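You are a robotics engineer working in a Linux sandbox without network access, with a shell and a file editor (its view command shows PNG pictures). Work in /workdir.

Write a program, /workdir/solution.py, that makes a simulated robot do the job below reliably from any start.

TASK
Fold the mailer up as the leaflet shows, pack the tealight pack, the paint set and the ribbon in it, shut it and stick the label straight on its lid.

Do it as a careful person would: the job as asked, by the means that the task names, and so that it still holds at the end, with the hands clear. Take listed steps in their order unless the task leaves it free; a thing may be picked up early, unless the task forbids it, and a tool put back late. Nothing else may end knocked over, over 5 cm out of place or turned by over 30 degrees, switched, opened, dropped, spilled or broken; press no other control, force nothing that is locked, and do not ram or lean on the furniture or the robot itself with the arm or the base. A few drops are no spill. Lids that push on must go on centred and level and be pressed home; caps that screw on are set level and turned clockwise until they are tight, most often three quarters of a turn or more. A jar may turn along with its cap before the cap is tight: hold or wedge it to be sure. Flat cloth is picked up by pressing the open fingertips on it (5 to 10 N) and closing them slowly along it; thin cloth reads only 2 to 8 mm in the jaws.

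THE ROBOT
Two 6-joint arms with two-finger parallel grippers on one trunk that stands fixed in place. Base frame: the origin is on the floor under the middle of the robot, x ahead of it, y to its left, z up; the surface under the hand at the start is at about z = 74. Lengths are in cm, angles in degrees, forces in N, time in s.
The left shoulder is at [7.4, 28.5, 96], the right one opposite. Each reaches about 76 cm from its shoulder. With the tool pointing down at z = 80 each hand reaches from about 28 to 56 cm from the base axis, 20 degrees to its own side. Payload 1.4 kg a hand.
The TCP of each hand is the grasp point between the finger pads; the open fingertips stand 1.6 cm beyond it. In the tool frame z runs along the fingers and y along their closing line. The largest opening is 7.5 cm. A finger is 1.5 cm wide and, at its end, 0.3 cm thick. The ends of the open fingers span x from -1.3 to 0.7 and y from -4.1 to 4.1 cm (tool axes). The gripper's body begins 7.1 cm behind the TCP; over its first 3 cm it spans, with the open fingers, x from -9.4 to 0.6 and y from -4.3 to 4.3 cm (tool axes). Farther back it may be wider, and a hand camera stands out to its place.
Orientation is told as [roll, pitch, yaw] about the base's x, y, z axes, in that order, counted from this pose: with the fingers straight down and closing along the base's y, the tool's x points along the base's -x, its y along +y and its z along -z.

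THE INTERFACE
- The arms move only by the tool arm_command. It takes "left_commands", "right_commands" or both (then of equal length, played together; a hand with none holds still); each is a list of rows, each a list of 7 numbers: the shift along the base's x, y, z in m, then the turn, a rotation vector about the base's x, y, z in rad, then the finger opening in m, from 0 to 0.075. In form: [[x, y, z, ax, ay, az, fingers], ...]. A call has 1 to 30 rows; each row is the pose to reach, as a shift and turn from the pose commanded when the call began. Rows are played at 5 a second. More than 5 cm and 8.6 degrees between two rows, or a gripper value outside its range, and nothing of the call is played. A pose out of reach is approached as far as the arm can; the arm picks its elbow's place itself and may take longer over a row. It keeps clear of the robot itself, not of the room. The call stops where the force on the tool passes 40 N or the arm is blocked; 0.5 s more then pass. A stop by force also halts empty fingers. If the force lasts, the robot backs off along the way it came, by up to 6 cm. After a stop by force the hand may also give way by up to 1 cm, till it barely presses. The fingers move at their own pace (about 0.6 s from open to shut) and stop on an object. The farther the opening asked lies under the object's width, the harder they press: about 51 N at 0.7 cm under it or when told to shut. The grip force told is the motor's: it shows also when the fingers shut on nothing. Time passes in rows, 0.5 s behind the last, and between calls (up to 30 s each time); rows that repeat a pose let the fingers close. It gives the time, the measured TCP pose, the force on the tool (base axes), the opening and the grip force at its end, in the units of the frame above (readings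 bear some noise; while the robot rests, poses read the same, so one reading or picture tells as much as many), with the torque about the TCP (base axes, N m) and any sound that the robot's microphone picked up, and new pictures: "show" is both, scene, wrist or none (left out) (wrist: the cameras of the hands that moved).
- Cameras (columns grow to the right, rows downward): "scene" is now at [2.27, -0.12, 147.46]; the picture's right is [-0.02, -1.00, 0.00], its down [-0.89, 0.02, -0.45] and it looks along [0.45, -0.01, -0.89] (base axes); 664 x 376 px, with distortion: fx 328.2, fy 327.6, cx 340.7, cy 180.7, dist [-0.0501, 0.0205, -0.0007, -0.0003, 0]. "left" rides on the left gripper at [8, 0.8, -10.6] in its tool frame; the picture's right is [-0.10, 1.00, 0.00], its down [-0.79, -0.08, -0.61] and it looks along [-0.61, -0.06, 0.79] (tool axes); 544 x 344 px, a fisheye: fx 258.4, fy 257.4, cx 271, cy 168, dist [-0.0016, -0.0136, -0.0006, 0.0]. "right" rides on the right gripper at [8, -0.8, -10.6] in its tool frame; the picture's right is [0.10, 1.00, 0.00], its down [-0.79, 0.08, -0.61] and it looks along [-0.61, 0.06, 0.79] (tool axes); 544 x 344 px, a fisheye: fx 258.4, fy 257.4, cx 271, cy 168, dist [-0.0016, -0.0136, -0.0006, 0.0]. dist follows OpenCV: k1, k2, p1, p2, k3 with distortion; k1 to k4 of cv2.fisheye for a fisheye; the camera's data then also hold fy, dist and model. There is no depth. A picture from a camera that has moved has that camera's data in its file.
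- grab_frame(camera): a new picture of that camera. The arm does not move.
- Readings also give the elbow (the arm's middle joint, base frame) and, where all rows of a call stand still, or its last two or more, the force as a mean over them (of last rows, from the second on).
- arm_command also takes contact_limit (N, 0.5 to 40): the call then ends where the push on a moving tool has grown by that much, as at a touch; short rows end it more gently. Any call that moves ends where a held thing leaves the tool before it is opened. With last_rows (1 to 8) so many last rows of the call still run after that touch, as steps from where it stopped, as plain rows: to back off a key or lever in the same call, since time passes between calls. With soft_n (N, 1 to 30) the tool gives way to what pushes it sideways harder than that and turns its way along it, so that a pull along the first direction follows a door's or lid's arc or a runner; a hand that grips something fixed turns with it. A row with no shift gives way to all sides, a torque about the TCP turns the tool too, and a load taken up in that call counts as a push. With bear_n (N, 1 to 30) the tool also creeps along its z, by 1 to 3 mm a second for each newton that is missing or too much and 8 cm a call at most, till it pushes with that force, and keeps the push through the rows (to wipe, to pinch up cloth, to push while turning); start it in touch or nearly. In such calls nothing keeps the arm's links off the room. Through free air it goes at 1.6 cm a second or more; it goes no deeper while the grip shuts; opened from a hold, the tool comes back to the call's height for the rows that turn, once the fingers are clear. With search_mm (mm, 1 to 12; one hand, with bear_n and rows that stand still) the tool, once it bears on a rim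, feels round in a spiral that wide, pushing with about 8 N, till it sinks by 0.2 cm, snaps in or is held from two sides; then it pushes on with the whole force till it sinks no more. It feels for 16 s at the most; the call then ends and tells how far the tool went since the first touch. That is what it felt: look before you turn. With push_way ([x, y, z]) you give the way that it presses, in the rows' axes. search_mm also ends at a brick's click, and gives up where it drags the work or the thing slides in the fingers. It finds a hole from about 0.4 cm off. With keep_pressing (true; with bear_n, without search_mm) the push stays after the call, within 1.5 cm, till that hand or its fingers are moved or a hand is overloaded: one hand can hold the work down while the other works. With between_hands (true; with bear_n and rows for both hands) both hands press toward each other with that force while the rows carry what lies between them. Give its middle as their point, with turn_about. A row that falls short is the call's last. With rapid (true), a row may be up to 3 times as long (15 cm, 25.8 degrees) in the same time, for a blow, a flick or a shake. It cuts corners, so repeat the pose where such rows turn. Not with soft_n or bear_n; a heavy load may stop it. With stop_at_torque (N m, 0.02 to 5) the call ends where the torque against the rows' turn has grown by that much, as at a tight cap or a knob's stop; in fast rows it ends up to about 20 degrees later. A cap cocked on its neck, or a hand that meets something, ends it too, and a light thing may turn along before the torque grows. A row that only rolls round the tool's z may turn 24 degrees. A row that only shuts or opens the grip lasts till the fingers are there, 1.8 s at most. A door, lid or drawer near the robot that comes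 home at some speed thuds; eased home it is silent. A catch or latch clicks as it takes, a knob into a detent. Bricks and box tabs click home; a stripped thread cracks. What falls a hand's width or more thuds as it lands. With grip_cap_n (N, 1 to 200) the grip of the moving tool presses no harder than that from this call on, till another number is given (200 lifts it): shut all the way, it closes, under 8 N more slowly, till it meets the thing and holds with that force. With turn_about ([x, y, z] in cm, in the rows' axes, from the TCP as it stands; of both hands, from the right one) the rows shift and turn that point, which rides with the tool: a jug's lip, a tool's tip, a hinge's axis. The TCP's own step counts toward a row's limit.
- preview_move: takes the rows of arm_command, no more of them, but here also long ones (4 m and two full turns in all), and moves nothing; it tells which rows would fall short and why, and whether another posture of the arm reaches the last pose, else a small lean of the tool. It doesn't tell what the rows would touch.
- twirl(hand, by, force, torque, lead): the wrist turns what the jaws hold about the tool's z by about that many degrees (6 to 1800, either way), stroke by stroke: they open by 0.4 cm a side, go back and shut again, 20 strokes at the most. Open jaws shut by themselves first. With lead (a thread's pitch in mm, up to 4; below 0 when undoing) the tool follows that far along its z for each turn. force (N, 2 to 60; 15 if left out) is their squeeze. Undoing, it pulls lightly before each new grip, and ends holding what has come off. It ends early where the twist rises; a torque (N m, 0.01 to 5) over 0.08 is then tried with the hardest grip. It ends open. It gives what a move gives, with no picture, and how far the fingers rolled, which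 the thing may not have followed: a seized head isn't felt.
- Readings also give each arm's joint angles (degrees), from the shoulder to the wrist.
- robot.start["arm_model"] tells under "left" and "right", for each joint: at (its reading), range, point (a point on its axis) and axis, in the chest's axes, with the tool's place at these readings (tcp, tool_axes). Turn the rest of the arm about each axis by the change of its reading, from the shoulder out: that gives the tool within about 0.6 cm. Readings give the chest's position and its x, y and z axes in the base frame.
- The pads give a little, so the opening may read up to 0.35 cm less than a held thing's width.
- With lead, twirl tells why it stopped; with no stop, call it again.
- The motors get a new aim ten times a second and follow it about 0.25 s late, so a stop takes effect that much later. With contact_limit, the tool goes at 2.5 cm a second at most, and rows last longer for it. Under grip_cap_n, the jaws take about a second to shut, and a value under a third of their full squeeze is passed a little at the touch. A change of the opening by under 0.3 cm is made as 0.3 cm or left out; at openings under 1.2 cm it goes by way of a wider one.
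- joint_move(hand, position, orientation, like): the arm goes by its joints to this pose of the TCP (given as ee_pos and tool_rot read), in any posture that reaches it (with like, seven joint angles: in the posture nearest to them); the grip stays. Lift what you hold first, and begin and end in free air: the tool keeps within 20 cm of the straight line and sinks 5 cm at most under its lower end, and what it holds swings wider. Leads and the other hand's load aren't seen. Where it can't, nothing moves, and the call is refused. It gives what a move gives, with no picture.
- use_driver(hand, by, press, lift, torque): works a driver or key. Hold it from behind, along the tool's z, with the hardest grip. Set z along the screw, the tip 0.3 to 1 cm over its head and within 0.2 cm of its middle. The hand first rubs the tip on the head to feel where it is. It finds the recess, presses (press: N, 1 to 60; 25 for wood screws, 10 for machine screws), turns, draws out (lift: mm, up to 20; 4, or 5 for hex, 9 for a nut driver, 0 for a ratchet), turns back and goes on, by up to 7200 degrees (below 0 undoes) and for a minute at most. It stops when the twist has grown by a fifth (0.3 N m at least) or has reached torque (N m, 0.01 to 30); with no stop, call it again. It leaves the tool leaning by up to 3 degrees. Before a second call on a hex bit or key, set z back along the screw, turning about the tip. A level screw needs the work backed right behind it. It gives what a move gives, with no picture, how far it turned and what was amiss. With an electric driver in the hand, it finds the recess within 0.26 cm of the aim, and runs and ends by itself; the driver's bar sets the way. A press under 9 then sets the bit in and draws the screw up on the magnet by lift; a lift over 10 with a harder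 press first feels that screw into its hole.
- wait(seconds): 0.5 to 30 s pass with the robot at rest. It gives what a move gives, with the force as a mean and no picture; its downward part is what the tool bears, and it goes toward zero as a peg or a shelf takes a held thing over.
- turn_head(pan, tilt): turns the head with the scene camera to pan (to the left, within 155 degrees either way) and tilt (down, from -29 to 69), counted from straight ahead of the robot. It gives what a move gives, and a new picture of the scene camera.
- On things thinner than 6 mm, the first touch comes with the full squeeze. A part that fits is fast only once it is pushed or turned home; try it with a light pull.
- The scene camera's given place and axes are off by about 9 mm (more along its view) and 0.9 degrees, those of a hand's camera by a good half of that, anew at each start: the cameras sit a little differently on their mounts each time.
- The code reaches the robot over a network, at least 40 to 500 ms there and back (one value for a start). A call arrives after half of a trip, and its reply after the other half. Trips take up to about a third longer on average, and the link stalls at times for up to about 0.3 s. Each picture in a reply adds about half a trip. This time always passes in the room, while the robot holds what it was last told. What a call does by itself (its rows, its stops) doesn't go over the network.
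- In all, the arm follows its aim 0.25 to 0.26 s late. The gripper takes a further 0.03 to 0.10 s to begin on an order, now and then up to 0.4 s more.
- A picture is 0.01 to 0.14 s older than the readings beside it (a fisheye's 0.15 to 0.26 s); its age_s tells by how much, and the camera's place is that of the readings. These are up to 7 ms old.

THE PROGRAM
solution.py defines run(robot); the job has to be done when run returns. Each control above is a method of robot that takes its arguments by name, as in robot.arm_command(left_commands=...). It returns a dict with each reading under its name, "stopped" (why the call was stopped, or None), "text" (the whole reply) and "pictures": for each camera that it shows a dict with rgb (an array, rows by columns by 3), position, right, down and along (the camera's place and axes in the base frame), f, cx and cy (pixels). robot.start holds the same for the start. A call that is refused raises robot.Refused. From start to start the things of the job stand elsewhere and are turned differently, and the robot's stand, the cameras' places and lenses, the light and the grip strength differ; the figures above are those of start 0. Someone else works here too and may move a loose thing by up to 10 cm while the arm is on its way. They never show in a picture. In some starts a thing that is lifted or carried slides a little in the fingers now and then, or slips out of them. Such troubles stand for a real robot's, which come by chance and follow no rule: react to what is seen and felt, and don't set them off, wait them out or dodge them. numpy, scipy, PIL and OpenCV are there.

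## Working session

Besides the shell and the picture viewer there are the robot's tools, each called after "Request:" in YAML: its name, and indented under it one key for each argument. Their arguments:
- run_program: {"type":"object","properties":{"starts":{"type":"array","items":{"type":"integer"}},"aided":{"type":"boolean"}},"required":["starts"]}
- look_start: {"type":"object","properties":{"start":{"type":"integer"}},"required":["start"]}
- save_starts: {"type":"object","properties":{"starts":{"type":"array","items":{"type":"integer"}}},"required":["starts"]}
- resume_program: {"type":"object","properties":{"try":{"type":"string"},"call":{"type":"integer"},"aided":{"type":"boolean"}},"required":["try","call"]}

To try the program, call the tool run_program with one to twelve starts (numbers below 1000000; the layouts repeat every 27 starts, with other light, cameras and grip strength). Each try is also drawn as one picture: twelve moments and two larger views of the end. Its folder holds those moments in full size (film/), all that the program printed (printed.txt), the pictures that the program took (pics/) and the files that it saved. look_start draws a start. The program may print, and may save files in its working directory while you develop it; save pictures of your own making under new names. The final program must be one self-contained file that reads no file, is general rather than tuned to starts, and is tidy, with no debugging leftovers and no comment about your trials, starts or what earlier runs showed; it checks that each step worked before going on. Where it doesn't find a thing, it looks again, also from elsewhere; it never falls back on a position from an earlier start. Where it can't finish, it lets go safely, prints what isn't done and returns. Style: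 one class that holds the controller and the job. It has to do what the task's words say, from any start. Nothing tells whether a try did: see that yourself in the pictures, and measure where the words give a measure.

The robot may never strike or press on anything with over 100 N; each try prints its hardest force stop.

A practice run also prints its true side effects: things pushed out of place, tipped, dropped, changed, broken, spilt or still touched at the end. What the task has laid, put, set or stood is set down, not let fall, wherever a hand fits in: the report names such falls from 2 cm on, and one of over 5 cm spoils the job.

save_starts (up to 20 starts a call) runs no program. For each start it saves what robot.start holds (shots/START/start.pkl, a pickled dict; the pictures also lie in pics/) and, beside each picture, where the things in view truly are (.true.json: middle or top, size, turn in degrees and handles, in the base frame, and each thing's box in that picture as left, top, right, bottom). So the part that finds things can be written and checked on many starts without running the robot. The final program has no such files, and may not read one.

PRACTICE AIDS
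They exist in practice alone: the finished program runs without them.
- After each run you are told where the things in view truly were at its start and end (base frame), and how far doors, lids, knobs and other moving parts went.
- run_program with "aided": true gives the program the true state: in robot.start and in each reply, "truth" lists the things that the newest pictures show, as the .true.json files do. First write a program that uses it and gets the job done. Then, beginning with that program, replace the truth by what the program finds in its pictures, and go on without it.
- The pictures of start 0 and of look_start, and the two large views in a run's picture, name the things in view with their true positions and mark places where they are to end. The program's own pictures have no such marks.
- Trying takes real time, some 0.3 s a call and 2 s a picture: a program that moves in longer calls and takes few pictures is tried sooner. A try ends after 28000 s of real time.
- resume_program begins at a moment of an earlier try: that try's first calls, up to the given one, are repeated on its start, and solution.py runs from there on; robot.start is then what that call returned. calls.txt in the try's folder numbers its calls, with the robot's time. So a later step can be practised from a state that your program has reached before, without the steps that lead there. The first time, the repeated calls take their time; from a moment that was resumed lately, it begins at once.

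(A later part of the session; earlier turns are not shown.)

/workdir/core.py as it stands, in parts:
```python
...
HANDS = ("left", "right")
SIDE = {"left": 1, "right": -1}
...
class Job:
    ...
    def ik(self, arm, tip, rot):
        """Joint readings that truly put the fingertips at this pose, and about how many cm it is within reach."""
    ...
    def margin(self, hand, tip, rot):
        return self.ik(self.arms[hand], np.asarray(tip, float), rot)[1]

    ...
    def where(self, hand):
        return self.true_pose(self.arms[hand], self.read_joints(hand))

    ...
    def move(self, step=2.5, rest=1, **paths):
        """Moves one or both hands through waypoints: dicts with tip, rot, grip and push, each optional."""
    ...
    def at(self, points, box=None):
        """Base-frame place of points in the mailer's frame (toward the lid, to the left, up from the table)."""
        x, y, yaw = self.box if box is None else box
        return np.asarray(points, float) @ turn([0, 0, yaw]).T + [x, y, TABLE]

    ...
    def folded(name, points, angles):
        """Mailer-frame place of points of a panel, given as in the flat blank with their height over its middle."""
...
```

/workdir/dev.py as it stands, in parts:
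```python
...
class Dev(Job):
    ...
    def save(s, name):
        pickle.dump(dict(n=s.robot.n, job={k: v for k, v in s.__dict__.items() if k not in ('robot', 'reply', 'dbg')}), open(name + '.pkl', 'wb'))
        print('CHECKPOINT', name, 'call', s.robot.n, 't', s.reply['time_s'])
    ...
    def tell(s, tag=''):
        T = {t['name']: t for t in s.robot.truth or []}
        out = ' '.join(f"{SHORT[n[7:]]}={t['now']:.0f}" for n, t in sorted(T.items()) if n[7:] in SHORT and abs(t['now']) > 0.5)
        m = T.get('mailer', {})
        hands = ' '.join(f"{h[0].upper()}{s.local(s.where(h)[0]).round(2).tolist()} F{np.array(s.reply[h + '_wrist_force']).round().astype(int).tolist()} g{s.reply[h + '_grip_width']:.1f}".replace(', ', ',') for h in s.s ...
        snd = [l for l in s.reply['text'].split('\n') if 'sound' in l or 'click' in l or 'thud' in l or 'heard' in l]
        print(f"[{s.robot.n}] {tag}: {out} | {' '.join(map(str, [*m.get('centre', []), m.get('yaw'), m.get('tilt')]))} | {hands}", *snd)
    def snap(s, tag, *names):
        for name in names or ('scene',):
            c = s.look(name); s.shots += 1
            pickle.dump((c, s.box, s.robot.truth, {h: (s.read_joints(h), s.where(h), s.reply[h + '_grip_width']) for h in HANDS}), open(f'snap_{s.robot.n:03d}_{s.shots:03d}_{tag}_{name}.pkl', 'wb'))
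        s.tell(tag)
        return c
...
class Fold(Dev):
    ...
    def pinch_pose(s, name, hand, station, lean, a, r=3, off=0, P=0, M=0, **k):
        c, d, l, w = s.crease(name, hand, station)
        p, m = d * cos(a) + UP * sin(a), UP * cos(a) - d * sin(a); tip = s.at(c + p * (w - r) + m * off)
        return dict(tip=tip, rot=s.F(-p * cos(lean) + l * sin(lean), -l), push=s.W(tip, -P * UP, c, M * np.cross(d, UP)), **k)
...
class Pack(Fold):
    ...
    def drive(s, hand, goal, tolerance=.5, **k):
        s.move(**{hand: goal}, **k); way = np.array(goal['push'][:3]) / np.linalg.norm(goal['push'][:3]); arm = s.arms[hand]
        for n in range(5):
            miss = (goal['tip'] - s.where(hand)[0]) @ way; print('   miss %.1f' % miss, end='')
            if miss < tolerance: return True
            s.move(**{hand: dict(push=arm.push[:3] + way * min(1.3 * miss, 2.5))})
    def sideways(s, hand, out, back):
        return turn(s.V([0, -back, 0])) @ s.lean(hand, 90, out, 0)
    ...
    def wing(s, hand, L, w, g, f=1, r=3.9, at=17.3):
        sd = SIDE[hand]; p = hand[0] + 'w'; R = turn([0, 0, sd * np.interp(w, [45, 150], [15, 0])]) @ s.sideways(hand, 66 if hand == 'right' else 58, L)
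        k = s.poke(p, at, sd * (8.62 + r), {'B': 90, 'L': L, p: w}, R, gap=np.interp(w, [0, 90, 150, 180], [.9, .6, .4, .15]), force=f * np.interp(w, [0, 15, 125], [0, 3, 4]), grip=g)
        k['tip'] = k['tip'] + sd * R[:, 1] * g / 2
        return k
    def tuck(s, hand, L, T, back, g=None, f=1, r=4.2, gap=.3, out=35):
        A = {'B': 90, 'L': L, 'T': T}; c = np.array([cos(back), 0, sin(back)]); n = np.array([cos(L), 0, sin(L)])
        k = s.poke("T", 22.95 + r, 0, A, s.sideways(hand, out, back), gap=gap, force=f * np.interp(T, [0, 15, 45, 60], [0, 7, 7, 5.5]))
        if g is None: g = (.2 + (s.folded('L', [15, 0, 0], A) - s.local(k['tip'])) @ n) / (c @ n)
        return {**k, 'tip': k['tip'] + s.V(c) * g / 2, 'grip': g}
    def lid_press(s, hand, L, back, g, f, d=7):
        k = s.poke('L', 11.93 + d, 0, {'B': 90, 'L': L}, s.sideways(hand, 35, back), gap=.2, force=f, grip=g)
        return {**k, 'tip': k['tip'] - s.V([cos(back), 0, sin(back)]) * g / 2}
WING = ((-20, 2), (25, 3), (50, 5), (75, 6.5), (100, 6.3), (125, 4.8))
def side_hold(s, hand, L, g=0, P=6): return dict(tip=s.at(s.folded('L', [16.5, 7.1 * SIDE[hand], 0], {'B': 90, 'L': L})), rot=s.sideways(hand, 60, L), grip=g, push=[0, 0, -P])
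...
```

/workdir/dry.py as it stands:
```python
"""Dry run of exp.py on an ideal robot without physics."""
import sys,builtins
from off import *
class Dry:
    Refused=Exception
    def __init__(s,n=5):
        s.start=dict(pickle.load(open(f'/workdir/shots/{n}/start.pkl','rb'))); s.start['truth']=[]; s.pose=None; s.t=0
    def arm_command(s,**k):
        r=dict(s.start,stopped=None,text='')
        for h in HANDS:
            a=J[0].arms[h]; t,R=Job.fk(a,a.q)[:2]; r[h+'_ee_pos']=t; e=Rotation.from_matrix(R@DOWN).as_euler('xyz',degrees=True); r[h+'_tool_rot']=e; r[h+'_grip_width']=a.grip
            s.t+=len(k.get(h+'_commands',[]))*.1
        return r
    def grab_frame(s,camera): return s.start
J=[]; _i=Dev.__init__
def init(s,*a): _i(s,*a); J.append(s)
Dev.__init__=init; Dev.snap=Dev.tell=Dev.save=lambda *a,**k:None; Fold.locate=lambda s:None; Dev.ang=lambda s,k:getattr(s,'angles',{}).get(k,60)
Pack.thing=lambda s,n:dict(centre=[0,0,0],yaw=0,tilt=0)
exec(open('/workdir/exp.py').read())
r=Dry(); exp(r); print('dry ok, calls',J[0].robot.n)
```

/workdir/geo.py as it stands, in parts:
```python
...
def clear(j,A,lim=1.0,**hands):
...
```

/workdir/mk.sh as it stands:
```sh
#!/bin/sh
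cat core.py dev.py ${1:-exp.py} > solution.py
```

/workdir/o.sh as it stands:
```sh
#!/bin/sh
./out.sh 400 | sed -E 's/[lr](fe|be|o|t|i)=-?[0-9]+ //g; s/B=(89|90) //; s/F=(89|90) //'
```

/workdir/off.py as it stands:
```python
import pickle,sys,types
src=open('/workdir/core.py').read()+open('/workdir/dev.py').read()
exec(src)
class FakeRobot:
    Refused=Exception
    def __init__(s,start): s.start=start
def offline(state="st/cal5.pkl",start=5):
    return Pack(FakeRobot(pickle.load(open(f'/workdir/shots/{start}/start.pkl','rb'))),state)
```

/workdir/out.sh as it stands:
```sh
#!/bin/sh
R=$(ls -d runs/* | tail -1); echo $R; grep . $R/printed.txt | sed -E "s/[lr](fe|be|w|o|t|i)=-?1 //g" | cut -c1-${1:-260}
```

View /workdir/start0/pics/000_scene.png

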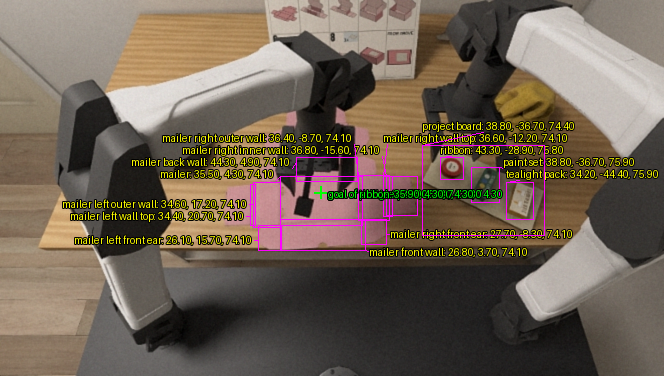

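```bash
cd /workdir && sed -n '/^def exp(robot)/,$p' runs/058_start5/solution.py; grep . runs/058_start5/printed.txt | sed -E 's/( +miss -?[0-9.]+)+//; s/[lr](fe|be|o|t|i)=-?[0-9]+ //g' | cut -c1-200; echo; ./o.sh | sed -E 's/( +miss -?[0-9.]+)+//' | cut -c1-200
```

```text
def exp(robot):
    j = Pack(robot, '/workdir/st/box2.pkl'); j.show = HANDS; j.locate(); print(j.box, [j.local(j.where(h)[0]) for h in HANDS], [a.grip for a in j.arms.values()])
    j.move(**{h: dict(grip=3, push=[0, 0, 0]) for h in HANDS}, rest=2); j.move(**{h: [dict(tip=j.where(h)[0] - 8 * j.where(h)[1][:, 2]), dict(tip=j.at([-5, 24 * SIDE[h], 13]))] for h in HANDS}); j.tell('free'); j.locate()
    side = lambda h, w, d, **k: dict(w, tip=w['tip'] + j.V([0, d * SIDE[h], 0]), **k)
    def release(h, L, at=17.3): j.move(**{h: [j.wing(h, L, 125, 4.4, 0, at=at), j.wing(h, L, 100, 6, 0), j.wing(h, L, 60, 6.5, 0), side(h, j.wing(h, L, 60, 6.5, 0), 3)]})
    S = j.side_hold
    w = S('right', 0, 7, 0); r = j.wing('left', 5, -40, 2, 0)
    j.move(right=[side('right', w, 11, free=1), w], left=[side('left', r, 6, free=1)]); j.move(right=[S('right', 3, 5, 0), S('right', 5, 0, 0)], rest=3, grip_cap_n=200); j.move(right=S('right', 5), left=r); j.tell('held')
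    for w, g in WING[1:]: j.drive('left', j.wing('left', 5, w, g))
    j.move(left=j.wing('left', 5, 180, 0, f=0, r=2.4), rest=3); j.tell('squeezed'); release('left', 5); j.tell('released')
    w = j.top_hold('left', 5, 4); hi = dict(w, tip=w['tip'] + 3 * UP)
    j.move(left=[side('left', hi, 12), hi, w]); j.move(left=j.top_hold('left', 5), rest=2); j.move(left=j.top_hold('left', 5, push=(0, 0, -6))); j.tell('top')
    w = S('right', 5, 5, 0); r = j.wing('right', 5, -40, 2, 0)
    j.move(right=w, rest=2); j.move(right=[side('right', w, 9), side('right', r, 4), r])
    for w, g in WING[1:]: j.drive('right', j.wing('right', 5, w, g))
    H = lambda L, w, g, P=0: {**j.wing('right', L, w, g, f=0, r=2.6, at=15.8), 'push': [0, 0, -P]}
    j.move(right=H(5, 145, 1.8)); j.tell('loose')
    j.move(left=j.top_hold('left', 33, push=(0, 0, -6)), right=H(33, 145, 1.8, 2)); j.tell('L33')
    w = j.top_hold('left', 30, 5); t = j.tuck('left', 30, -35, 0, 5.8, 0); hi = dict(w, tip=w['tip'] - 2.5 * w['rot'][:, 2] + UP)
    j.move(right=H(30, 145, 1.8, 5), left=w, rest=2); j.move(left=[hi, side('left', hi, 8), side('left', t, 12), t]); j.tell('behind T'); j.save('behindT3')
    j.move(right=H(30, 180, 0, 6), rest=1); j.tell('flat')
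    for T in (20, 45, 75, 90): j.drive('left', j.tuck('left', 30, T, 0, 5.8)); j.tell('T%d' % T)
    j.move(left=[{**j.tuck('left', 30, 105, 0, r=3.8), 'push': [0, 0, -6]}, {**j.tuck('left', 30, 122, 0, r=3.6), 'push': [0, 0, -3]}], rest=2); j.tell('V')
    V = lambda L, P=1: {**j.tuck('left', L, 122, L - 30, r=3.6), 'push': [0, 0, -P]}
    j.move(left=V(30, 0)); release('right', 30, 15.8); j.tell('released'); j.show = ['left']; j.save('vee')
    for L in (45, 55, 62, 68, 74): j.move(left=V(L), rest=2); j.tell('L%d' % L)
    j.snap('in', 'scene', 'right'); j.save('tucked')
    for L, b, g, f, d in ((74, 35, 5, 2, 8), (77, 15, 7.5, 3, 8), (85, 5, 7.5, 6, 8), (90, 5, 7.5, 10, 8), (90, 5, 7.5, 18, 8)): j.move(left=j.lid_press('left', L, b, g, f, d), rest=2); j.tell('P%d' % L)
    w = j.lid_press('left', 90, 5, 7.5, 0); j.move(left=[w, out(w, 12)], rest=5); j.snap('off', 'scene', 'right'); j.save('shut')
[40.4  -5.86 -0.57] [array([-0.1 ,  9.85,  0.88]), array([-0.26, -9.38,  2.07])] [np.float64(3.0), np.float64(0.0)]
[242] free: rw=8 | 40.4 -5.9 74.1 -91.0 0 | L[-5.15,23.92,13.12] F[0,-1,-1] g3.0 R[-4.75,-23.99,13.41] F[2,0,0] g3.0
[245] held: B=91 L=4 rw=3 T=-1 | 40.8 -6.1 74.1 -91.0 0 | L[9.3,11.17,12.15] F[-2,0,1] g2.1 R[5.37,-7.45,11.17] F[1,-1,5] g0.2
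[251] squeezed: lw=172 L=4 rw=3 T=-1 | 40.8 -6.0 74.2 -90.0 0 | L[4.78,6.3,12.15] F[-2,3,3] g0.5 R[5.34,-7.41,11.16] F[2,0,4] g0.2
[252] released: lw=92 L=4 rw=2 T=-1 | 40.8 -6.0 74.1 -91.0 0 | L[5.28,14.77,11.58] F[0,0,0] g6.5 R[5.34,-7.41,11.16] F[0,-1,5] g0.2
[255] top: B=91 lw=92 L=4 rw=2 T=-1 | 40.9 -6.0 74.1 -91.0 0 | L[4.76,4.06,15.79] F[-2,0,6] g0.2 R[5.35,-7.41,11.16] F[1,0,4] g0.2
[263] loose: B=91 lw=92 L=4 rw=144 | 40.7 -5.9 74.1 -91.0 0 | L[4.67,4.1,15.79] F[0,1,6] g0.2 R[4.49,-6.62,11.02] F[-1,-2,1] g1.9
[264] L33: B=91 lw=92 L=31 rw=143 | 40.8 -6.0 74.1 -91.0 0 | L[0.11,4.03,14.35] F[-1,0,6] g0.2 R[2.97,-6.87,9.37] F[0,-1,0] g1.8
[266] behind T: B=91 F=90 lw=92 L=28 rw=140 | 40.7 -5.9 74.1 -91.0 0 | L[3.46,0.08,20.24] F[-2,0,-1] g5.7 R[3.06,-7.04,9.18] F[1,0,3] g1.8
CHECKPOINT behindT3 call 266 t 540.2
[267] flat: B=91 F=90 lw=92 L=28 rw=172 | 41.0 -5.5 74.2 -94.0 0 | L[3.46,0.08,20.24] F[-2,1,-2] g5.7 R[3.57,-6.75,9.34] F[-1,-2,6] g0.4
[268] T20: B=91 F=90 lw=92 L=30 rw=172 T=13 | 40.2 -4.8 74.1 -92.0 0 | L[-0.09,0.78,18.25] F[6,1,5] g5.7 R[3.1,-6.1,9.23] F[-4,-2,5] g0.4
[269] T45: B=91 F=90 lw=92 L=31 rw=172 T=36 | 40.2 -4.8 74.1 -92.0 0 | L[-0.66,0.81,17.23] F[5,2,8] g5.7 R[3.1,-6.1,9.21] F[-4,-3,6] g0.4
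[270] T75: B=91 lw=92 L=31 rw=172 T=70 | 40.2 -4.8 74.2 -92.0 0 | L[-0.66,0.93,15.45] F[-1,1,7] g5.7 R[3.11,-6.11,9.22] F[-2,-2,4] g0.4
[271] T90: B=91 lw=92 L=30 rw=172 T=97 | 40.5 -4.7 74.2 -93.0 0 | L[-0.45,1.19,13.79] F[-2,2,5] g5.8 R[3.29,-6.11,9.27] F[-2,1,7] g0.4
STOP stopped in row 6 (left hand): the held thing left the tool; the commanded pose is now the measured one
[273] V: B=91 lw=92 L=29 rw=172 T=119 | 40.7 -4.8 74.2 -94.0 0 | L[-0.1,0.81,13.14] F[-1,2,4] g3.9 R[3.44,-6.2,9.26] F[-2,0,8] g0.4
[275] released: B=91 lw=92 L=27 rw=122 T=117 | 41.0 -5.5 74.1 -94.0 0 | L[0.29,-0.05,13.48] F[-1,2,3] g3.9 R[3.04,-15.02,11.02] F[-1,0,0] g6.5
CHECKPOINT vee call 275 t 554.7
[276] L45: F=90 lw=92 L=42 rw=120 T=117 | 41.3 -5.8 74.1 -93.0 0 | L[-1.13,-0.34,11.96] F[0,0,3] g3.9
[277] L55: F=90 lw=92 L=52 rw=117 T=116 | 41.6 -6.0 74.1 -93.0 0 | L[-1.8,-0.47,10.65] F[1,-1,2] g3.9
[278] L62: F=90 lw=92 L=59 rw=112 T=115 | 41.7 -6.0 74.1 -93.0 0 | L[-2.23,-0.46,9.56] F[0,0,3] g3.9
[279] L68: F=90 lw=92 L=65 rw=103 T=115 | 41.9 -6.1 74.1 -93.0 0 | L[-2.45,-0.51,8.69] F[0,0,3] g3.9
[280] L74: F=90 lw=92 L=72 rw=103 T=113 | 42.0 -6.1 74.1 -93.0 0 | L[-2.6,-0.49,7.59] F[0,0,2] g3.9
[282] in: F=90 lw=92 L=72 rw=103 T=113 | 42.0 -6.1 74.1 -93.0 0 | L[-2.6,-0.49,7.59] F[0,0,2] g3.9
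CHECKPOINT tucked call 282 t 562.8
[283] P74: F=89 lw=92 L=78 rw=103 T=100 | 41.1 -6.0 74.1 -95.0 0 | L[-4.3,-0.2,7.03] F[0,0,2] g5.0
[284] P77: F=89 lw=92 L=84 rw=103 T=96 | 40.5 -5.7 74.1 -94.0 0 | L[-6.2,0.4,6.68] F[0,0,2] g7.5
[285] P85: F=89 lw=92 L=91 rw=103 T=88 | 40.2 -5.5 74.1 -94.0 0 | L[-6.7,0.65,6.18] F[-1,0,5] g7.5
[286] P90: F=89 lw=92 L=92 rw=103 T=88 | 40.2 -5.5 74.1 -94.0 0 | L[-6.71,0.64,5.99] F[-2,2,16] g7.4
[287] P90: F=89 lw=92 L=92 rw=103 T=88 | 40.2 -5.5 74.1 -94.0 0 | L[-6.99,0.88,5.7] F[-5,2,23] g7.4
[290] off: F=89 lw=92 L=92 rw=103 | 40.6 -5.8 74.1 -94.0 0 | L[-6.11,6.96,15.83] F[0,-1,-1] g7.5
CHECKPOINT shut call 290 t 577.2

runs/060_start5
[40.37 -6.05 -0.57]
[293] held: B=91 L=3 rw=3 T=-1 | 40.4 -6.1 74.1 -90.0 0 | L[9.33,11.21,12.2] F[1,1,0] g2.1 R[5.1,-7.42,11.14] F[1,-2,7] g0.2
[299] squeezed: lw=172 L=4 rw=3 T=-1 | 40.7 -6.0 74.1 -90.0 0 | L[4.67,6.3,12.21] F[-2,3,2] g0.5 R[5.24,-7.38,11.14] F[2,-1,5] g0.2
[300] released: lw=92 L=4 rw=2 T=-1 | 40.7 -6.0 74.1 -91.0 0 | L[5.02,14.95,11.46] F[1,0,-1] g6.5 R[5.24,-7.37,11.13] F[1,-2,5] g0.2
[301] behind T: B=91 lw=92 L=4 rw=2 T=-1 | 40.7 -6.0 74.1 -91.0 0 | L[8.69,-0.0,21.05] F[-1,0,0] g4.0 R[5.24,-7.37,11.13] F[1,0,6] g0.2
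CHECKPOINT behindT4 call 301 t 615.0
[302] T20: B=91 lw=92 L=6 rw=5 T=13 | 40.0 -5.8 74.1 -87.0 0 | L[4.6,0.35,20.25] F[8,-2,2] g4.0 R[4.92,-7.02,11.09] F[-3,-1,5] g0.2
[303] T45: B=91 lw=92 L=6 rw=5 T=17 | 39.9 -5.8 74.1 -86.0 0 | L[4.63,0.43,20.14] F[7,0,4] g5.0 R[4.84,-6.98,11.1] F[-2,-1,5] g0.3
[309] T70: B=91 lw=92 L=6 rw=6 T=25 | 39.9 -5.8 74.1 -86.0 0 | L[4.88,0.52,19.23] F[6,0,12] g5.8 R[4.84,-6.98,11.09] F[-3,-2,7] g0.3
[313] T90: B=91 lw=92 L=6 rw=6 T=27 | 39.9 -5.8 74.1 -86.0 0 | L[6.02,0.58,18.05] F[4,0,10] g6.0 R[4.84,-6.98,11.09] F[-4,-1,5] g0.3
[314] V110: B=91 lw=92 L=6 rw=5 T=22 | 39.9 -5.8 74.1 -86.0 0 | L[5.2,0.12,17.5] F[2,1,10] g3.9 R[4.85,-6.98,11.09] F[-2,-1,5] g0.2
[315] V130: B=91 lw=92 L=6 rw=6 T=23 | 39.8 -5.8 74.1 -86.0 0 | L[5.45,0.22,16.05] F[2,1,7] g3.4 R[4.83,-6.97,11.09] F[-1,-1,6] g0.3
[316] V150: B=91 lw=92 L=6 rw=6 T=20 | 39.8 -5.8 74.1 -86.0 0 | L[5.62,0.04,15.26] F[2,2,4] g2.4 R[4.83,-6.97,11.09] F[-1,-1,5] g0.3
[318] T off: B=91 lw=92 L=5 rw=6 T=21 | 39.4 -5.7 74.2 -86.0 0 | L[5.42,0.7,19.33] F[2,1,0] g5.5 R[4.62,-6.84,11.07] F[-2,-1,6] g0.3
[321] F held: B=91 F=91 L=4 | 40.4 -5.5 74.1 -90.0 0 | L[-6.13,1.97,3.59] F[-1,0,13] g0.2 R[5.05,-7.1,11.09] F[-1,1,5] g0.2
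CHECKPOINT Fheld call 321 t 648.3
[323] behind w: B=91 F=91 lw=92 rw=7 | 40.4 -5.5 74.1 -90.0 0 | L[-6.13,1.98,3.59] F[0,1,12] g0.2 R[9.36,-11.38,12.28] F[1,0,-1] g2.0
[324] w25: B=91 F=91 lw=92 rw=29 | 40.4 -5.5 74.1 -90.0 0 | L[-6.12,1.99,3.58] F[-1,2,12] g0.2 R[4.76,-12.29,11.87] F[3,1,1] g3.0
[325] w50: B=91 F=91 lw=92 rw=43 | 40.4 -5.5 74.1 -91.0 0 | L[-6.12,1.99,3.58] F[-1,2,12] g0.2 R[4.61,-11.97,12.01] F[3,-1,0] g5.0
[326] w75: B=91 F=91 lw=92 rw=67 | 40.4 -5.5 74.1 -91.0 0 | L[-6.12,1.99,3.58] F[-1,1,13] g0.2 R[4.41,-10.52,11.93] F[0,0,0] g6.5
[327] w100: B=91 F=91 rw=89 | 40.4 -5.5 74.1 -91.0 0 | L[-6.16,1.95,3.58] F[-1,0,13] g0.2 R[4.8,-8.66,12.07] F[-1,-2,0] g6.2
[328] w125: F=91 L=-5 rw=115 | 40.4 -5.5 74.1 -91.0 0 | L[-6.13,1.98,3.58] F[-1,1,13] g0.2 R[5.15,-6.76,12.39] F[-2,0,0] g4.8
[329] squeezed: F=91 L=5 rw=172 | 40.5 -5.5 74.1 -90.0 0 | L[-6.09,1.99,3.58] F[-1,1,13] g0.2 R[5.08,-6.67,12.4] F[-3,-4,4] g0.4
[330] released: F=91 lw=92 rw=94 | 40.5 -5.5 74.1 -90.0 0 | L[-6.09,1.99,3.58] F[-1,1,13] g0.2 R[5.46,-15.02,11.94] F[-1,1,0] g6.6
[332] over T: lw=89 L=-4 rw=94 T=11 | 41.0 -5.2 74.1 -94.0 0 | L[4.6,0.01,19.67] F[-3,1,0] g6.5
[333] V85: lw=89 L=-3 rw=94 T=15 | 41.0 -5.4 74.1 -94.0 0 | L[4.31,-0.28,18.95] F[1,1,8] g4.1
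[334] V105: lw=89 L=-4 rw=94 T=14 | 41.0 -5.4 74.2 -94.0 0 | L[4.51,-0.33,18.95] F[-1,2,7] g4.1
[335] V122: lw=89 L=-6 rw=94 T=17 | 41.0 -5.4 74.2 -94.0 1 | L[5.35,-0.48,19.02] F[0,3,10] g3.8
[336] L25: lw=89 L=2 rw=94 T=18 | 41.0 -6.4 74.2 -95.0 0 | L[3.44,-0.85,17.65] F[0,3,9] g3.8
[337] L45: F=91 lw=89 L=15 rw=94 T=17 | 41.5 -7.8 74.1 -96.0 0 | L[1.72,-1.27,15.7] F[-1,3,11] g4.1
[338] L55: B=91 F=91 lw=89 L=26 rw=94 T=16 | 42.1 -8.4 74.1 -97.0 0 | L[0.56,-1.63,14.63] F[-2,2,7] g4.1
[339] L62: F=91 lw=89 L=50 rw=94 T=9 | 43.3 -9.1 74.1 -100.0 0 | L[-0.91,-1.47,11.51] F[1,0,3] g4.1
[340] L68: F=91 lw=89 L=63 rw=94 T=9 | 43.3 -9.1 74.1 -100.0 0 | L[-1.82,-1.13,9.48] F[1,-2,2] g4.1
[341] L74: F=91 lw=89 L=68 rw=94 T=9 | 43.2 -9.1 74.2 -100.0 0 | L[-2.15,-0.98,8.48] F[1,-1,2] g4.1
[342] P74: F=91 lw=89 L=71 rw=94 T=5 | 42.3 -8.6 74.1 -98.0 0 | L[-3.62,-0.54,8.1] F[0,0,2] g5.0
[343] P77: F=91 lw=89 L=81 rw=94 T=9 | 41.8 -8.3 74.1 -96.0 0 | L[-5.99,0.18,7.09] F[0,1,2] g7.5
[344] P85: F=91 lw=89 L=88 rw=94 T=-8 | 41.7 -8.3 74.1 -96.0 0 | L[-6.19,0.3,6.46] F[-1,0,5] g7.5
[347] off: B=91 lw=89 L=50 rw=93 T=-2 | 42.5 -8.3 74.1 -96.0 0 | L[-6.12,6.91,15.81] F[0,-1,0] g7.5
CHECKPOINT shut call 347 t 693.2
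```

```bash
cd /workdir && for r in 016 018 019 020 021 024 031 032 033; do d=$(ls -d runs/${r}_*); echo "== $d"; sed -n '/^def exp(robot)/,$p' $d/solution.py | cut -c1-330; done 2>/dev/null | head -120
```

```text
== runs/016_start5
def exp(robot):
    j = Dev(robot, '/workdir/st/cal5.pkl'); j.show = ['right']
    v = -4; lean = 30; Y = np.array([0, 1., 0]); C = np.array([-5.62, v, .15])
    pm = lambda a: (np.array([-cos(a), 0, sin(a)]), np.array([sin(a), 0, cos(a)]))
    def pose(a, gap=6.8, dz=0, P=0, M=0, **k):
        p, m = pm(a); R = j.F(-m * cos(lean) + Y * sin(lean), -Y); A = np.array([-5.05, v, 0.3 + dz])
        tip = j.at(A + p * gap / 2) - .65 * R[:, 0]
        return dict(tip=tip, rot=R, push=j.W(tip, [0, 0, -P], A, M * Y), **k)
    j.move(right=pose(-3, 7.2, 3, grip=7.4)); j.settle('right'); j.snap('above', 'scene', 'right')
    j.move(right=pose(-3, 7.2, 0, step=1)); j.tell('down')
    j.move(right=pose(-3, 7.2, 0, 18)); j.tell('press')
    j.move(right=dict(grip=0), rest=6, grip_cap_n=10); j.snap('shut', 'right'); print(j.reply['right_grip_force'])
    for a in (5, 15, 25, 35, 42):
        j.move(right=pose(a, P=18, M=min(28, a * 1.6))); j.tell('a%d' % a); print(j.reply['right_grip_force'], j.reply['right_torque'])
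    j.snap('top', 'right')
    j.move(right=pose(42, P=5, grip=7.5, rows=1), rest=4); j.snap('open', 'right')
    j.move(right=[pose(42), pose(42, dz=4)]); j.snap('up', 'right', 'scene')
    j.save('lifted')
== runs/018_start5
def exp(robot):
    j = Dev(robot, '/workdir/st/lifted.pkl'); j.show = ['right']
    v = -4; lean = 25; Y = np.array([0, 1., 0]); C = np.array([-5.62, v, .15])
    pm = lambda a: (np.array([-cos(a), 0, sin(a)]), np.array([sin(a), 0, cos(a)]))
    def pose(a, gap=6.8, dz=0, P=0, M=0, H=0, **k):
        p, m = pm(a); R = j.F(-m * cos(lean) + Y * sin(lean), -Y); A = np.array([-5.05, v, 0.3 + dz])
        tip = j.at(A + p * gap / 2) - .65 * R[:, 0]
        return dict(tip=tip, rot=R, push=j.W(tip, [H, 0, -P], A, M * Y), **k)
    def T(tag):
        j.tell(tag); R = j.where('right')[1]; print('      squeeze', j.reply['right_grip_force'], 'tool angle %.1f' % np.degrees(np.arcsin(abs(R[2, 1]))))
    j.move(right=pose(-3, 7.2, 3, grip=7.4)); j.settle('right'); j.snap('above', 'scene', 'right')
    j.move(right=pose(-3, 7.2, 0, step=1)); j.tell('down')
    j.move(right=pose(-3, 7.2, 0, 20)); j.tell('press')
    j.move(right=dict(grip=0), rest=5, grip_cap_n=8); T('shut')
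    j.move(right={}, rest=3); T('wait')
    for a in (3, 9, 15, 21, 27, 33, 38):
        j.move(right=pose(a, P=20, M=min(28, 10 + a * 2), H=3)); T('a%d' % a)
        if j.reply['right_grip_width'] < 5: break
    j.snap('top', 'right')
    j.move(right=pose(a, P=10, grip=7.5, rows=1), rest=4); j.snap('open', 'right')
    j.move(right=[pose(a), pose(a, dz=4)]); j.snap('up', 'right', 'scene')
    j.save('lifted')
== runs/019_start5
def exp(robot):
    j = Dev(robot, '/workdir/st/lifted2.pkl'); j.show = ['right']
    v = -4; lean = 25; Y = np.array([0, 1., 0]); C = np.array([-5.62, v, .15])
    pm = lambda a: (np.array([-cos(a), 0, sin(a)]), np.array([sin(a), 0, cos(a)]))
    def pose(a, r=3.5, off=0, P=0, M=0, tool=None, **k):
        p, m = pm(a); R = j.F(-pm(tool or a)[0] * cos(lean) + Y * sin(lean), -Y)
        tip = j.at(C + p * r + m * off)
        return dict(tip=tip, rot=R, push=j.W(tip, [0, 0, -P], C, M * Y), **k)
    def T(tag):
        j.tell(tag); R = j.where('right')[1]; print('      squeeze', j.reply['right_grip_force'], 'tool angle %.1f' % np.degrees(np.arcsin(abs(R[2, 1]))), j.reply['right_torque'])
    j.move(right=[pose(70, 10, grip=5), pose(45, 8, -.4)]); j.snap('above', 'scene', 'right')
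    j.move(right=pose(45, 3.5, -.4, step=1)); j.snap('down', 'right')
    j.move(right=pose(45, 3.5, 0, P=4, M=20, grip=0, rows=5), rest=5, grip_cap_n=200); T('shut'); j.snap('shut', 'right')
    for top in (70, 95, 120):
        j.move(right=[pose(a, P=6, M=30) for a in range(50, top + 1, 5)]); T('a%d' % top)
        j.move(right=pose(top - 30, P=2, M=0)); T('back')
        j.move(right=pose(top - 30, grip=3.5, rows=1), rest=3); j.snap('open', 'right')
        a = j.ang('F'); j.move(right=pose(a)); j.tell('free')
        if top == 120: break
        j.move(right=pose(a, grip=0, rows=3), rest=3)
    for i in range(2):
        j.reply = j.robot.wait(seconds=15); j.tell('wait')
    j.move(right=pose(a, 10)); j.snap('up', 'right', 'scene')
    j.save('pinched')
== runs/020_start5
def exp(robot):
    j = Dev(robot, '/workdir/st/lifted2.pkl'); j.show = ['right']
    v = -4; lean = 25; Y = np.array([0, 1., 0]); C = np.array([-5.62, v, .15])
    pm = lambda a: (np.array([-cos(a), 0, sin(a)]), np.array([sin(a), 0, cos(a)]))
    def pose(a, r=3.5, off=0, P=0, M=0, tool=None, **k):
        p, m = pm(a); R = j.F(-pm(tool or a)[0] * cos(lean) + Y * sin(lean), -Y)
        tip = j.at(C + p * r + m * off)
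        return dict(tip=tip, rot=R, push=j.W(tip, [0, 0, -P], C, M * Y), **k)
    def T(tag):
        j.tell(tag); R = j.where('right')[1]; print('      squeeze', j.reply['right_grip_force'], 'tool angle %.1f' % np.degrees(np.arcsin(abs(R[2, 1]))), j.reply['right_torque'])
    j.move(right=[pose(70, 10, grip=5), pose(45, 8, -.4)]); j.snap('above', 'scene', 'right')
    j.move(right=pose(45, 3.5, -.4, step=1)); j.snap('down', 'right')
    j.move(right=pose(45, 3.5, 0, P=4, M=20, grip=0, rows=5), rest=5, grip_cap_n=200); T('shut'); j.snap('shut', 'right')
    a = 45
    for top in (95, 120):
        j.move(right=[pose(a, P=6, M=30) for a in range(int(a) + 5, top + 1, 5)]); T('a%d' % top)
        if top == 95:
            j.reply = j.robot.wait(seconds=20); T('wait')
        j.move(right=[pose(a, P=2) for a in np.linspace(top, top / 2 + 3, 8)]); T('back')
        j.move(right=pose(top / 2 + 3, grip=3.5, rows=1), rest=3); j.snap('open', 'right')
        a = j.ang('F'); j.move(right=pose(a)); j.tell('free')
        j.reply = j.robot.wait(seconds=15); j.tell('wait')
        if top == 120: break
        j.move(right=pose(a, grip=0, rows=3), rest=3)
    j.move(right=pose(a, 10)); j.snap('up', 'right', 'scene')
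    j.save('pinched')
== runs/021_start5
def exp(robot):
    j = Dev(robot, '/workdir/st/pinched.pkl'); j.show = ['right']
    j.box = j.box + [0.8, 0.6, 0]
    v = -3; Y = np.array([0, 1., 0]); C = np.array([-5.62, v, .15])
    pm = lambda a: (np.array([-cos(a), 0, sin(a)]), np.array([sin(a), 0, cos(a)]))
    def pose(a, r=4.8, off=-.4, M=0, **k):
        p, m = pm(a); R = j.F([np.interp(a, [60, 120], [.6, .3]), .55, -1], -Y)
        tip = j.at(C + p * r + m * off) - .65 * R[:, 0]
        return dict(tip=tip, rot=R, push=j.V(m * M / r), **k)
    j.move(right=[pose(55, 10, grip=0), pose(55, off=-1)], left=[dict(tip=j.at([3.5, 12, 12]), rot=j.F([.1, -.75, -1], [0, 1, 0]), grip=0), dict(tip=j.at([3.5, 4, 2]))])
    j.move(left=dict(tip=j.at([3.5, 4, .6]))); j.move(left=dict(push=[0, 0, -24])); j.snap('hold', 'scene', 'right')
    last = 60
    for top in (135, 150, 165, 180):
        j.move(right=[pose(a, M=33 * min(1, (a - last) / 50)) for a in range(60, top + 1, 5)], left=dict(push=j.V([-2, 0, -24]))); j.snap('a%d' % top, 'right')
        j.move(right=[pose(a, M=0) for a in range(top, 59, -15)], left=dict(push=j.V([0, 0, -24]))); j.tell('back')
        last = j.ang('F')
    j.snap('end', 'scene', 'right', 'left')
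    j.save('flat')
    inner = lambda a, M=0, r=4.8, off=.4: {**pose(a, r, off, -M), 'rot': j.F([0, .55, -1], -Y)}
    j.move(right=[pose(60, 9), inner(110, r=9), inner(110)])
    for low in (60, 30, 10):
        j.move(right=[inner(a, 20) for a in range(90, low - 1, -10)]); j.snap('low%d' % low, 'right')
        j.move(right=[inner(a) for a in range(low, 111, 10)]); j.tell('back')
== runs/024_start5
def exp(robot):
```

```bash
cd /workdir && cat > t1.py <<'EOF'
from geo import *
j=offline('st/packed.pkl')
A0={'F':90,'B':90,'lfe':90,'rfe':90,'lbe':90,'rbe':90,'lo':90,'ro':90,'lt':90,'rt':90,'li':90,'ri':90,'lw':92}
def tp(L,T,out,v=4,r=3,g=0.3):
    return dict(tip=j.at(j.folded('T',[22.95+r,v,0],{'B':90,'L':L,'T':T})),rot=j.sideways('left',out,L+T),grip=g)
for box in ([40,-5,0],[38,0,0]):
  j.box=np.array(box,float); print(box)
  for out in (30,45,55,62):
    print(' out',out,[ (T,round(j.margin('left',**{k:v for k,v in tp(5,T,out).items() if k!='grip'}),1)) for T in range(0,141,20)])
j.box=np.array([40,-5,0.])
for T in (0,40,80,110,130):
    w=tp(5,T,55); print(T,j.ik(j.arms['left'],w['tip'],w['rot'])[0].round(),clear(j,{**A0,'L':5,'T':T},left=w,right=j.side_hold('right',5)))
print(j.arms['left'].limits.T)
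EOF
python3 t1.py
```

```text
[40, -5, 0]
 out 30 [(0, np.float64(5.5)), (20, np.float64(13.2)), (40, np.float64(13.7)), (60, np.float64(9.5)), (80, np.float64(1.1)), (100, np.float64(-8.1)), (120, np.float64(-12.7)), (140, np.float64(-14.1))]
 out 45 [(0, np.float64(9.5)), (20, np.float64(14.6)), (40, np.float64(11.5)), (60, np.float64(7.8)), (80, np.float64(-0.4)), (100, np.float64(-8.3)), (120, np.float64(-12.3)), (140, np.float64(-13.7))]
 out 55 [(0, np.float64(10.3)), (20, np.float64(12.7)), (40, np.float64(10.5)), (60, np.float64(7.3)), (80, np.float64(-1.0)), (100, np.float64(-7.9)), (120, np.float64(-11.6)), (140, np.float64(-13.0))]
 out 62 [(0, np.float64(8.6)), (20, np.float64(10.7)), (40, np.float64(10.1)), (60, np.float64(6.6)), (80, np.float64(-1.1)), (100, np.float64(-7.3)), (120, np.float64(-10.7)), (140, np.float64(-12.2))]
[38, 0, 0]
 out 30 [(0, np.float64(9.1)), (20, np.float64(14.3)), (40, np.float64(10.9)), (60, np.float64(6.5)), (80, np.float64(-1.1)), (100, np.float64(-11.3)), (120, np.float64(-15.7)), (140, np.float64(-16.8))]
 out 45 [(0, np.float64(12.0)), (20, np.float64(13.6)), (40, np.float64(9.0)), (60, np.float64(5.1)), (80, np.float64(-2.7)), (100, np.float64(-11.6)), (120, np.float64(-15.4)), (140, np.float64(-16.5))]
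 out 55 [(0, np.float64(9.5)), (20, np.float64(11.6)), (40, np.float64(8.2)), (60, np.float64(4.7)), (80, np.float64(-3.2)), (100, np.float64(-11.1)), (120, np.float64(-14.7)), (140, np.float64(-15.9))]
 out 62 [(0, np.float64(7.7)), (20, np.float64(9.5)), (40, np.float64(7.9)), (60, np.float64(4.8)), (80, np.float64(-3.2)), (100, np.float64(-10.3)), (120, np.float64(-13.8)), (140, np.float64(-15.2))]
0 [ 27.  23.  94.  25.  43. -55.] Lm10 T:f+=0.0 T:f-=0.0 | Rm7 L:f+=-0.1 L:f-=-0.0 T:f+=0.6 T:f-=0.7 rw:body=0.9 rw:f+=-0.1 rw:f-=-0.0 | hands=12.7
40 [ 35.   8. 133. -26.  62. -67.] Lm11 T:f+=0.0 T:f-=0.0 | Rm7 L:f+=-0.1 L:f-=-0.0 T:f+=0.6 T:f-=0.8 rw:body=0.9 rw:f+=-0.1 rw:f-=-0.0 | hands=12.7
80 [ 41.  32. 150. -92.  75. -90.] Lm-1 T:f+=0.0 T:f-=0.0 | Rm7 L:f+=-0.1 L:f-=-0.0 T:f+=0.5 T:f-=0.8 rw:body=0.9 rw:f+=-0.1 rw:f-=-0.0 | hands=12.3
110 [  39.   64.  137. -128.   71. -110.] Lm-10 F:rack=-0.1 T:f+=0.0 T:f-=0.0 lfe:rack=-0.1 lw:f+=0.7 lw:f-=-0.1 lo:rack=-0.1 lt:rack=-0.1 li:rack=-0.1 | Rm7 L:f+=-0.1 L:f-=-0.0 T:f+=0.4 T:f-=0.7 rw:body=0.9 rw:f+=-0.1 rw:f-=-0.0 | hands=11.7
130 [  36.   78.  121. -138.   63. -121.] Lm-13 table:motor=-1.6 F:body=-0.1 F:f+=0.9 F:f-=0.4 F:motor=-0.1 F:rack=-0.0 T:f+=0.0 T:f-=0.0 lfe:body=-0.1 lfe:motor=-0.1 lfe:rack=-0.1 lbe:rack=-0.1 lw:f+=-0.1 lw:f-=-0.1 lo:body=-0.1 lo:motor=-0.1 lo:rack=-0.1 lt:body=-0.1 lt:f-=0.9 lt:motor=0.1 lt:rack=-0.1 li:body=-0.1 li:f-=0.9 li:motor=0.2 li:rack=-0.1 | Rm7 L:f+=-0.1 L:f-=-0.0 T:f+=0.3 T:f-=0.7 rw:body=0.9 rw:f+=-0.1 rw:f-=-0.0 | hands=11.3
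[[-148.  -88.    2.  -88.    2. -118.]
 [ 173.  118.  175.   88.  178.  118.]]
```

```bash
cd /workdir && cp runs/060_start5/behindT4.pkl st/ && cat > exp.py <<'EOF'
def steer(s, hand, goal, tolerance=.5, tries=4, also={}):
    s.move(**{hand: goal}, **also); way = np.array(goal['push'][:3]) / np.linalg.norm(goal['push'][:3]); arm = s.arms[hand]
    for n in range(tries):
        miss = goal['tip'] - s.where(hand)[0]; print('   miss %.1f/%.1f' % (miss @ way, np.linalg.norm(miss)), end='')
        if miss @ way < tolerance and np.linalg.norm(miss) < 2 * tolerance: return True
        s.move(**{hand: dict(push=arm.push[:3] + miss * min(1.5, 3 / np.linalg.norm(miss)))})
Pack.steer = steer
def exp(robot):
    j = Pack(robot, '/workdir/st/behindT4.pkl'); j.show = HANDS; print(j.box)
    side = lambda h, w, d, **k: dict(w, tip=w['tip'] + j.V([0, d * SIDE[h], 0]), **k)
    def release(h, L): j.move(**{h: [j.wing(h, L, 125, 4.4, 0), j.wing(h, L, 100, 6, 0), j.wing(h, L, 60, 6.5, 0), side(h, j.wing(h, L, 60, 6.5, 0), 3)]})
    S = j.side_hold
    K = lambda T, g=None, f=1, r=4.2, b=0, L=6: j.tuck('left', L, T, b, g, f, r, out=50)
    for T, g, b, r, f in ((20, 4, 25, 3.6, (-5, 0)), (45, 4, 35, 4, (-5, -3)), (70, 5, 20, 4.2, (-2.5, -5)), (90, 6, 5, 4.2, (0, -6))):
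        j.steer('left', {**K(T, g, r=r, b=b), 'push': j.V([f[0], 0, f[1]])}, also=dict(right=dict(push=j.V([-f[0], 0, -6])))); j.tell('T%d' % T)
    for T, P, b in ((110, 7, -5), (130, 4, -8), (150, 2, -8)): j.move(left={**K(T, r=3.8, b=b), 'push': [0, 0, -P]}, rest=2); j.tell('V%d' % T)
    j.move(left={}, rest=10); j.move(left=[K(120, f=0, r=3.8, b=-5), K(90, 5.5, 0, 3.8), K(55, 5.5, 0, 3.8)]); j.tell('T off')
    hold = lambda **k: j.pinch_pose('F', 'left', 2, 30, 90, **k); w = hold(grip=3)
    j.move(left=[side('left', K(55, 5.5, 0, 3.8), 12), out(w, 10), w]); j.move(left=hold(grip=0), rest=2); j.move(left=hold(P=10)); j.tell('F held'); j.save('Fheld')
    w = S('right', 5, 5, 0); r = j.wing('right', 5, -40, 2, 0)
    j.move(right=w, rest=2); j.move(right=[side('right', w, 9), side('right', r, 4), r]); j.tell('behind w')
    for w, g in WING[1:]: j.drive('right', j.wing('right', 8 if w < 80 else 5, w, g)); j.tell('w%d' % w)
    j.move(right=j.wing('right', 5, 180, 0, f=0, r=2.4), rest=3); j.tell('squeezed'); release('right', 5); j.tell('released'); j.show = ['left']
    w = hold(grip=3); j.move(left=w, rest=2); j.move(left=[out(w, 10), side('left', K(55, 6.5, 0, 3.8), 12), K(55, 6.5, 0, 3.8)]); j.tell('over T'); j.save('overT')
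    for T, b in ((85, -5), (105, -8), (122, -10)): j.move(left={**K(T, r=3.8, b=b), 'push': [0, 0, -2]}, rest=2); j.tell('V%d' % T)
    V = lambda L: {**j.tuck('left', L, 122, L - np.interp(L, [6, 45], [16, 30]), r=3.8, out=np.interp(L, [6, 45], [50, 35])), 'push': [0, 0, -1]}
    for L in (25, 45, 55, 62, 68, 74): j.move(left=V(L), rest=2); j.tell('L%d' % L)
    for L, b, g, f, d in ((74, 35, 5, 2, 8), (77, 15, 7.5, 3, 8), (85, 5, 7.5, 6, 8)): j.move(left=j.lid_press('left', L, b, g, f, d), rest=2); j.tell('P%d' % L)
    w = j.lid_press('left', 90, 5, 7.5, 0); j.move(left=[w, out(w, 12)], rest=5); j.snap('off', 'scene', 'right'); j.save('shut')
EOF
python3 dry.py && ./mk.sh
```

```text
[40.37 -6.05 -0.57]
   miss -0.0/0.0   miss 0.0/0.0   miss 0.0/0.0   miss -0.0/0.0   miss 0.0   miss -0.0   miss -0.0   miss -0.0   miss 0.0dry ok, calls 337
```

Request:
resume_program:
  try: "060_start5"
  call: 301
  aided: true

```text
start 5: the program ran to its end; ended at 690 s after 41 calls; force stops 0; side effects: none; picture: runs/061_start5/film.png
truly, at the start (base frame, cm): mailer middle [42.6, -3.6, 74.1], turned -86.0 degrees; tealight pack middle [42.2, -40.5, 75.9], turned -73.0 degrees; mailer inside top [43.0, -3.6, 74.3], turned -86.0 degrees; paint set middle [50.9, -38.3, 75.9], turned -80.0 degrees; ribbon middle [59.6, -36.1, 75.8], turned -76.0 degrees; label middle [54.5, 31.0, 81.5], turned -90.0 degrees; mailer left front ear middle [33.0, 7.7, 74.1], turned to -0.0 degrees (shut 90.0, open 0.0); mailer front wall middle [33.8, -4.3, 74.1], turned to -0.0 degrees (shut 90.0, open 0.0); mailer left outer wall middle [41.6, 9.4, 74.1], turned to -0.0 degrees (shut 90.0, open 0.0); mailer left wall top middle [41.3, 12.8, 74.1], turned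 to 0.0 degrees (shut 90.0, open 0.0); mailer left inner wall middle [41.0, 16.3, 74.1], turned to 0.0 degrees (shut 90.0, open 0.0); mailer left back ear middle [50.3, 9.0, 74.1], turned to 0.0 degrees (shut 90.0, open 0.0); mailer right front ear middle [34.9, -16.2, 74.1], turned to -0.0 degrees (shut 90.0, open 0.0); mailer back wall middle [51.4, -2.9, 74.1], turned to -0.0 degrees (shut 90.0, open 0.0); mailer right outer wall middle [43.6, -16.6, 74.1], turned to -0.0 degrees (shut 90.0, open 0.0); mailer right wall top middle [43.8, -20.0, 74.1], turned to 0.0 degrees (shut 90.0, open 0.0)
truly, at the end (base frame, cm): mailer middle [42.1, -6.1, 74.1], turned -100.0 degrees; mailer inside top [42.5, -6.2, 74.3], turned -100.0 degrees; paint set middle [41.7, -12.2, 75.3], turned -11.0 degrees; ribbon middle [42.1, -6.5, 75.2], turned -79.0 degrees; label middle [54.5, 31.0, 81.5], turned -90.0 degrees; mailer tuck flap middle [36.9, -5.2, 89.0], turned to 0.7 degrees (shut 90.0, open 0.0); mailer right lid wing middle [40.4, -14.5, 82.1], turned to 92.7 degrees (shut 90.0, open 0.0); mailer right wall top middle [40.5, -15.5, 80.5], turned to 81.1 degrees (shut 90.0, open 0.0); mailer right outer wall middle [40.4, -15.8, 77.3], turned to 89.6 degrees (shut 90.0, open 0.0); mailer right inner wall middle [40.5, -15.1, 77.5], turned to 98.1 degrees (shut 90.0, open 0.0); mailer left lid wing middle [43.3, 2.4, 82.1], turned to 91.7 degrees (shut 90.0, open 0.0); mailer lid middle [43.3, -6.3, 83.9], turned to 50.2 degrees (shut 90.0, open 0.0); mailer left wall top middle [43.7, 3.3, 80.5], turned to 87.1 degrees (shut 90.0, open 0.0); mailer front wall middle [36.5, -5.1, 77.3], turned to 89.5 degrees (shut 90.0, open 0.0); mailer left outer wall middle [43.8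, 3.6, 77.3], turned to 89.6 degrees (shut 90.0, open 0.0); mailer back wall middle [47.6, -7.1, 77.3], turned to 91.2 degrees (shut 90.0, open 0.0)
truly, parts that move: mailer left front ear turns from 90 (shut) to 0 (open) degrees: -0 at the start, -0 to -0 on the way, -0 at the end; mailer front wall turns from 90 (shut) to 0 (open) degrees: -0 at the start, -0 to 89.6 on the way, 89.5 at the end; mailer left outer wall turns from 90 (shut) to 0 (open) degrees: -0 at the start, -0 to 89.6 on the way, 89.6 at the end; mailer left wall top turns from 90 (shut) to 0 (open) degrees: 0 at the start, 0 to 87.2 on the way, 87.1 at the end; mailer left inner wall turns from 90 (shut) to 0 (open) degrees: 0 at the start, 0 to 92.3 on the way, 92.3 at the end; mailer left back ear turns from 90 (shut) to 0 (open) degrees: 0 at the start, 0 to 0 on the way, 0 at the end; mailer right front ear turns from 90 (shut) to 0 (open) degrees: -0 at the start, -0 to -0 on the way, -0 at the end; mailer back wall turns from 90 (shut) to 0 (open) degrees: -0 at the start, -0 to 91.2 on the way, 91.2 at the end
```

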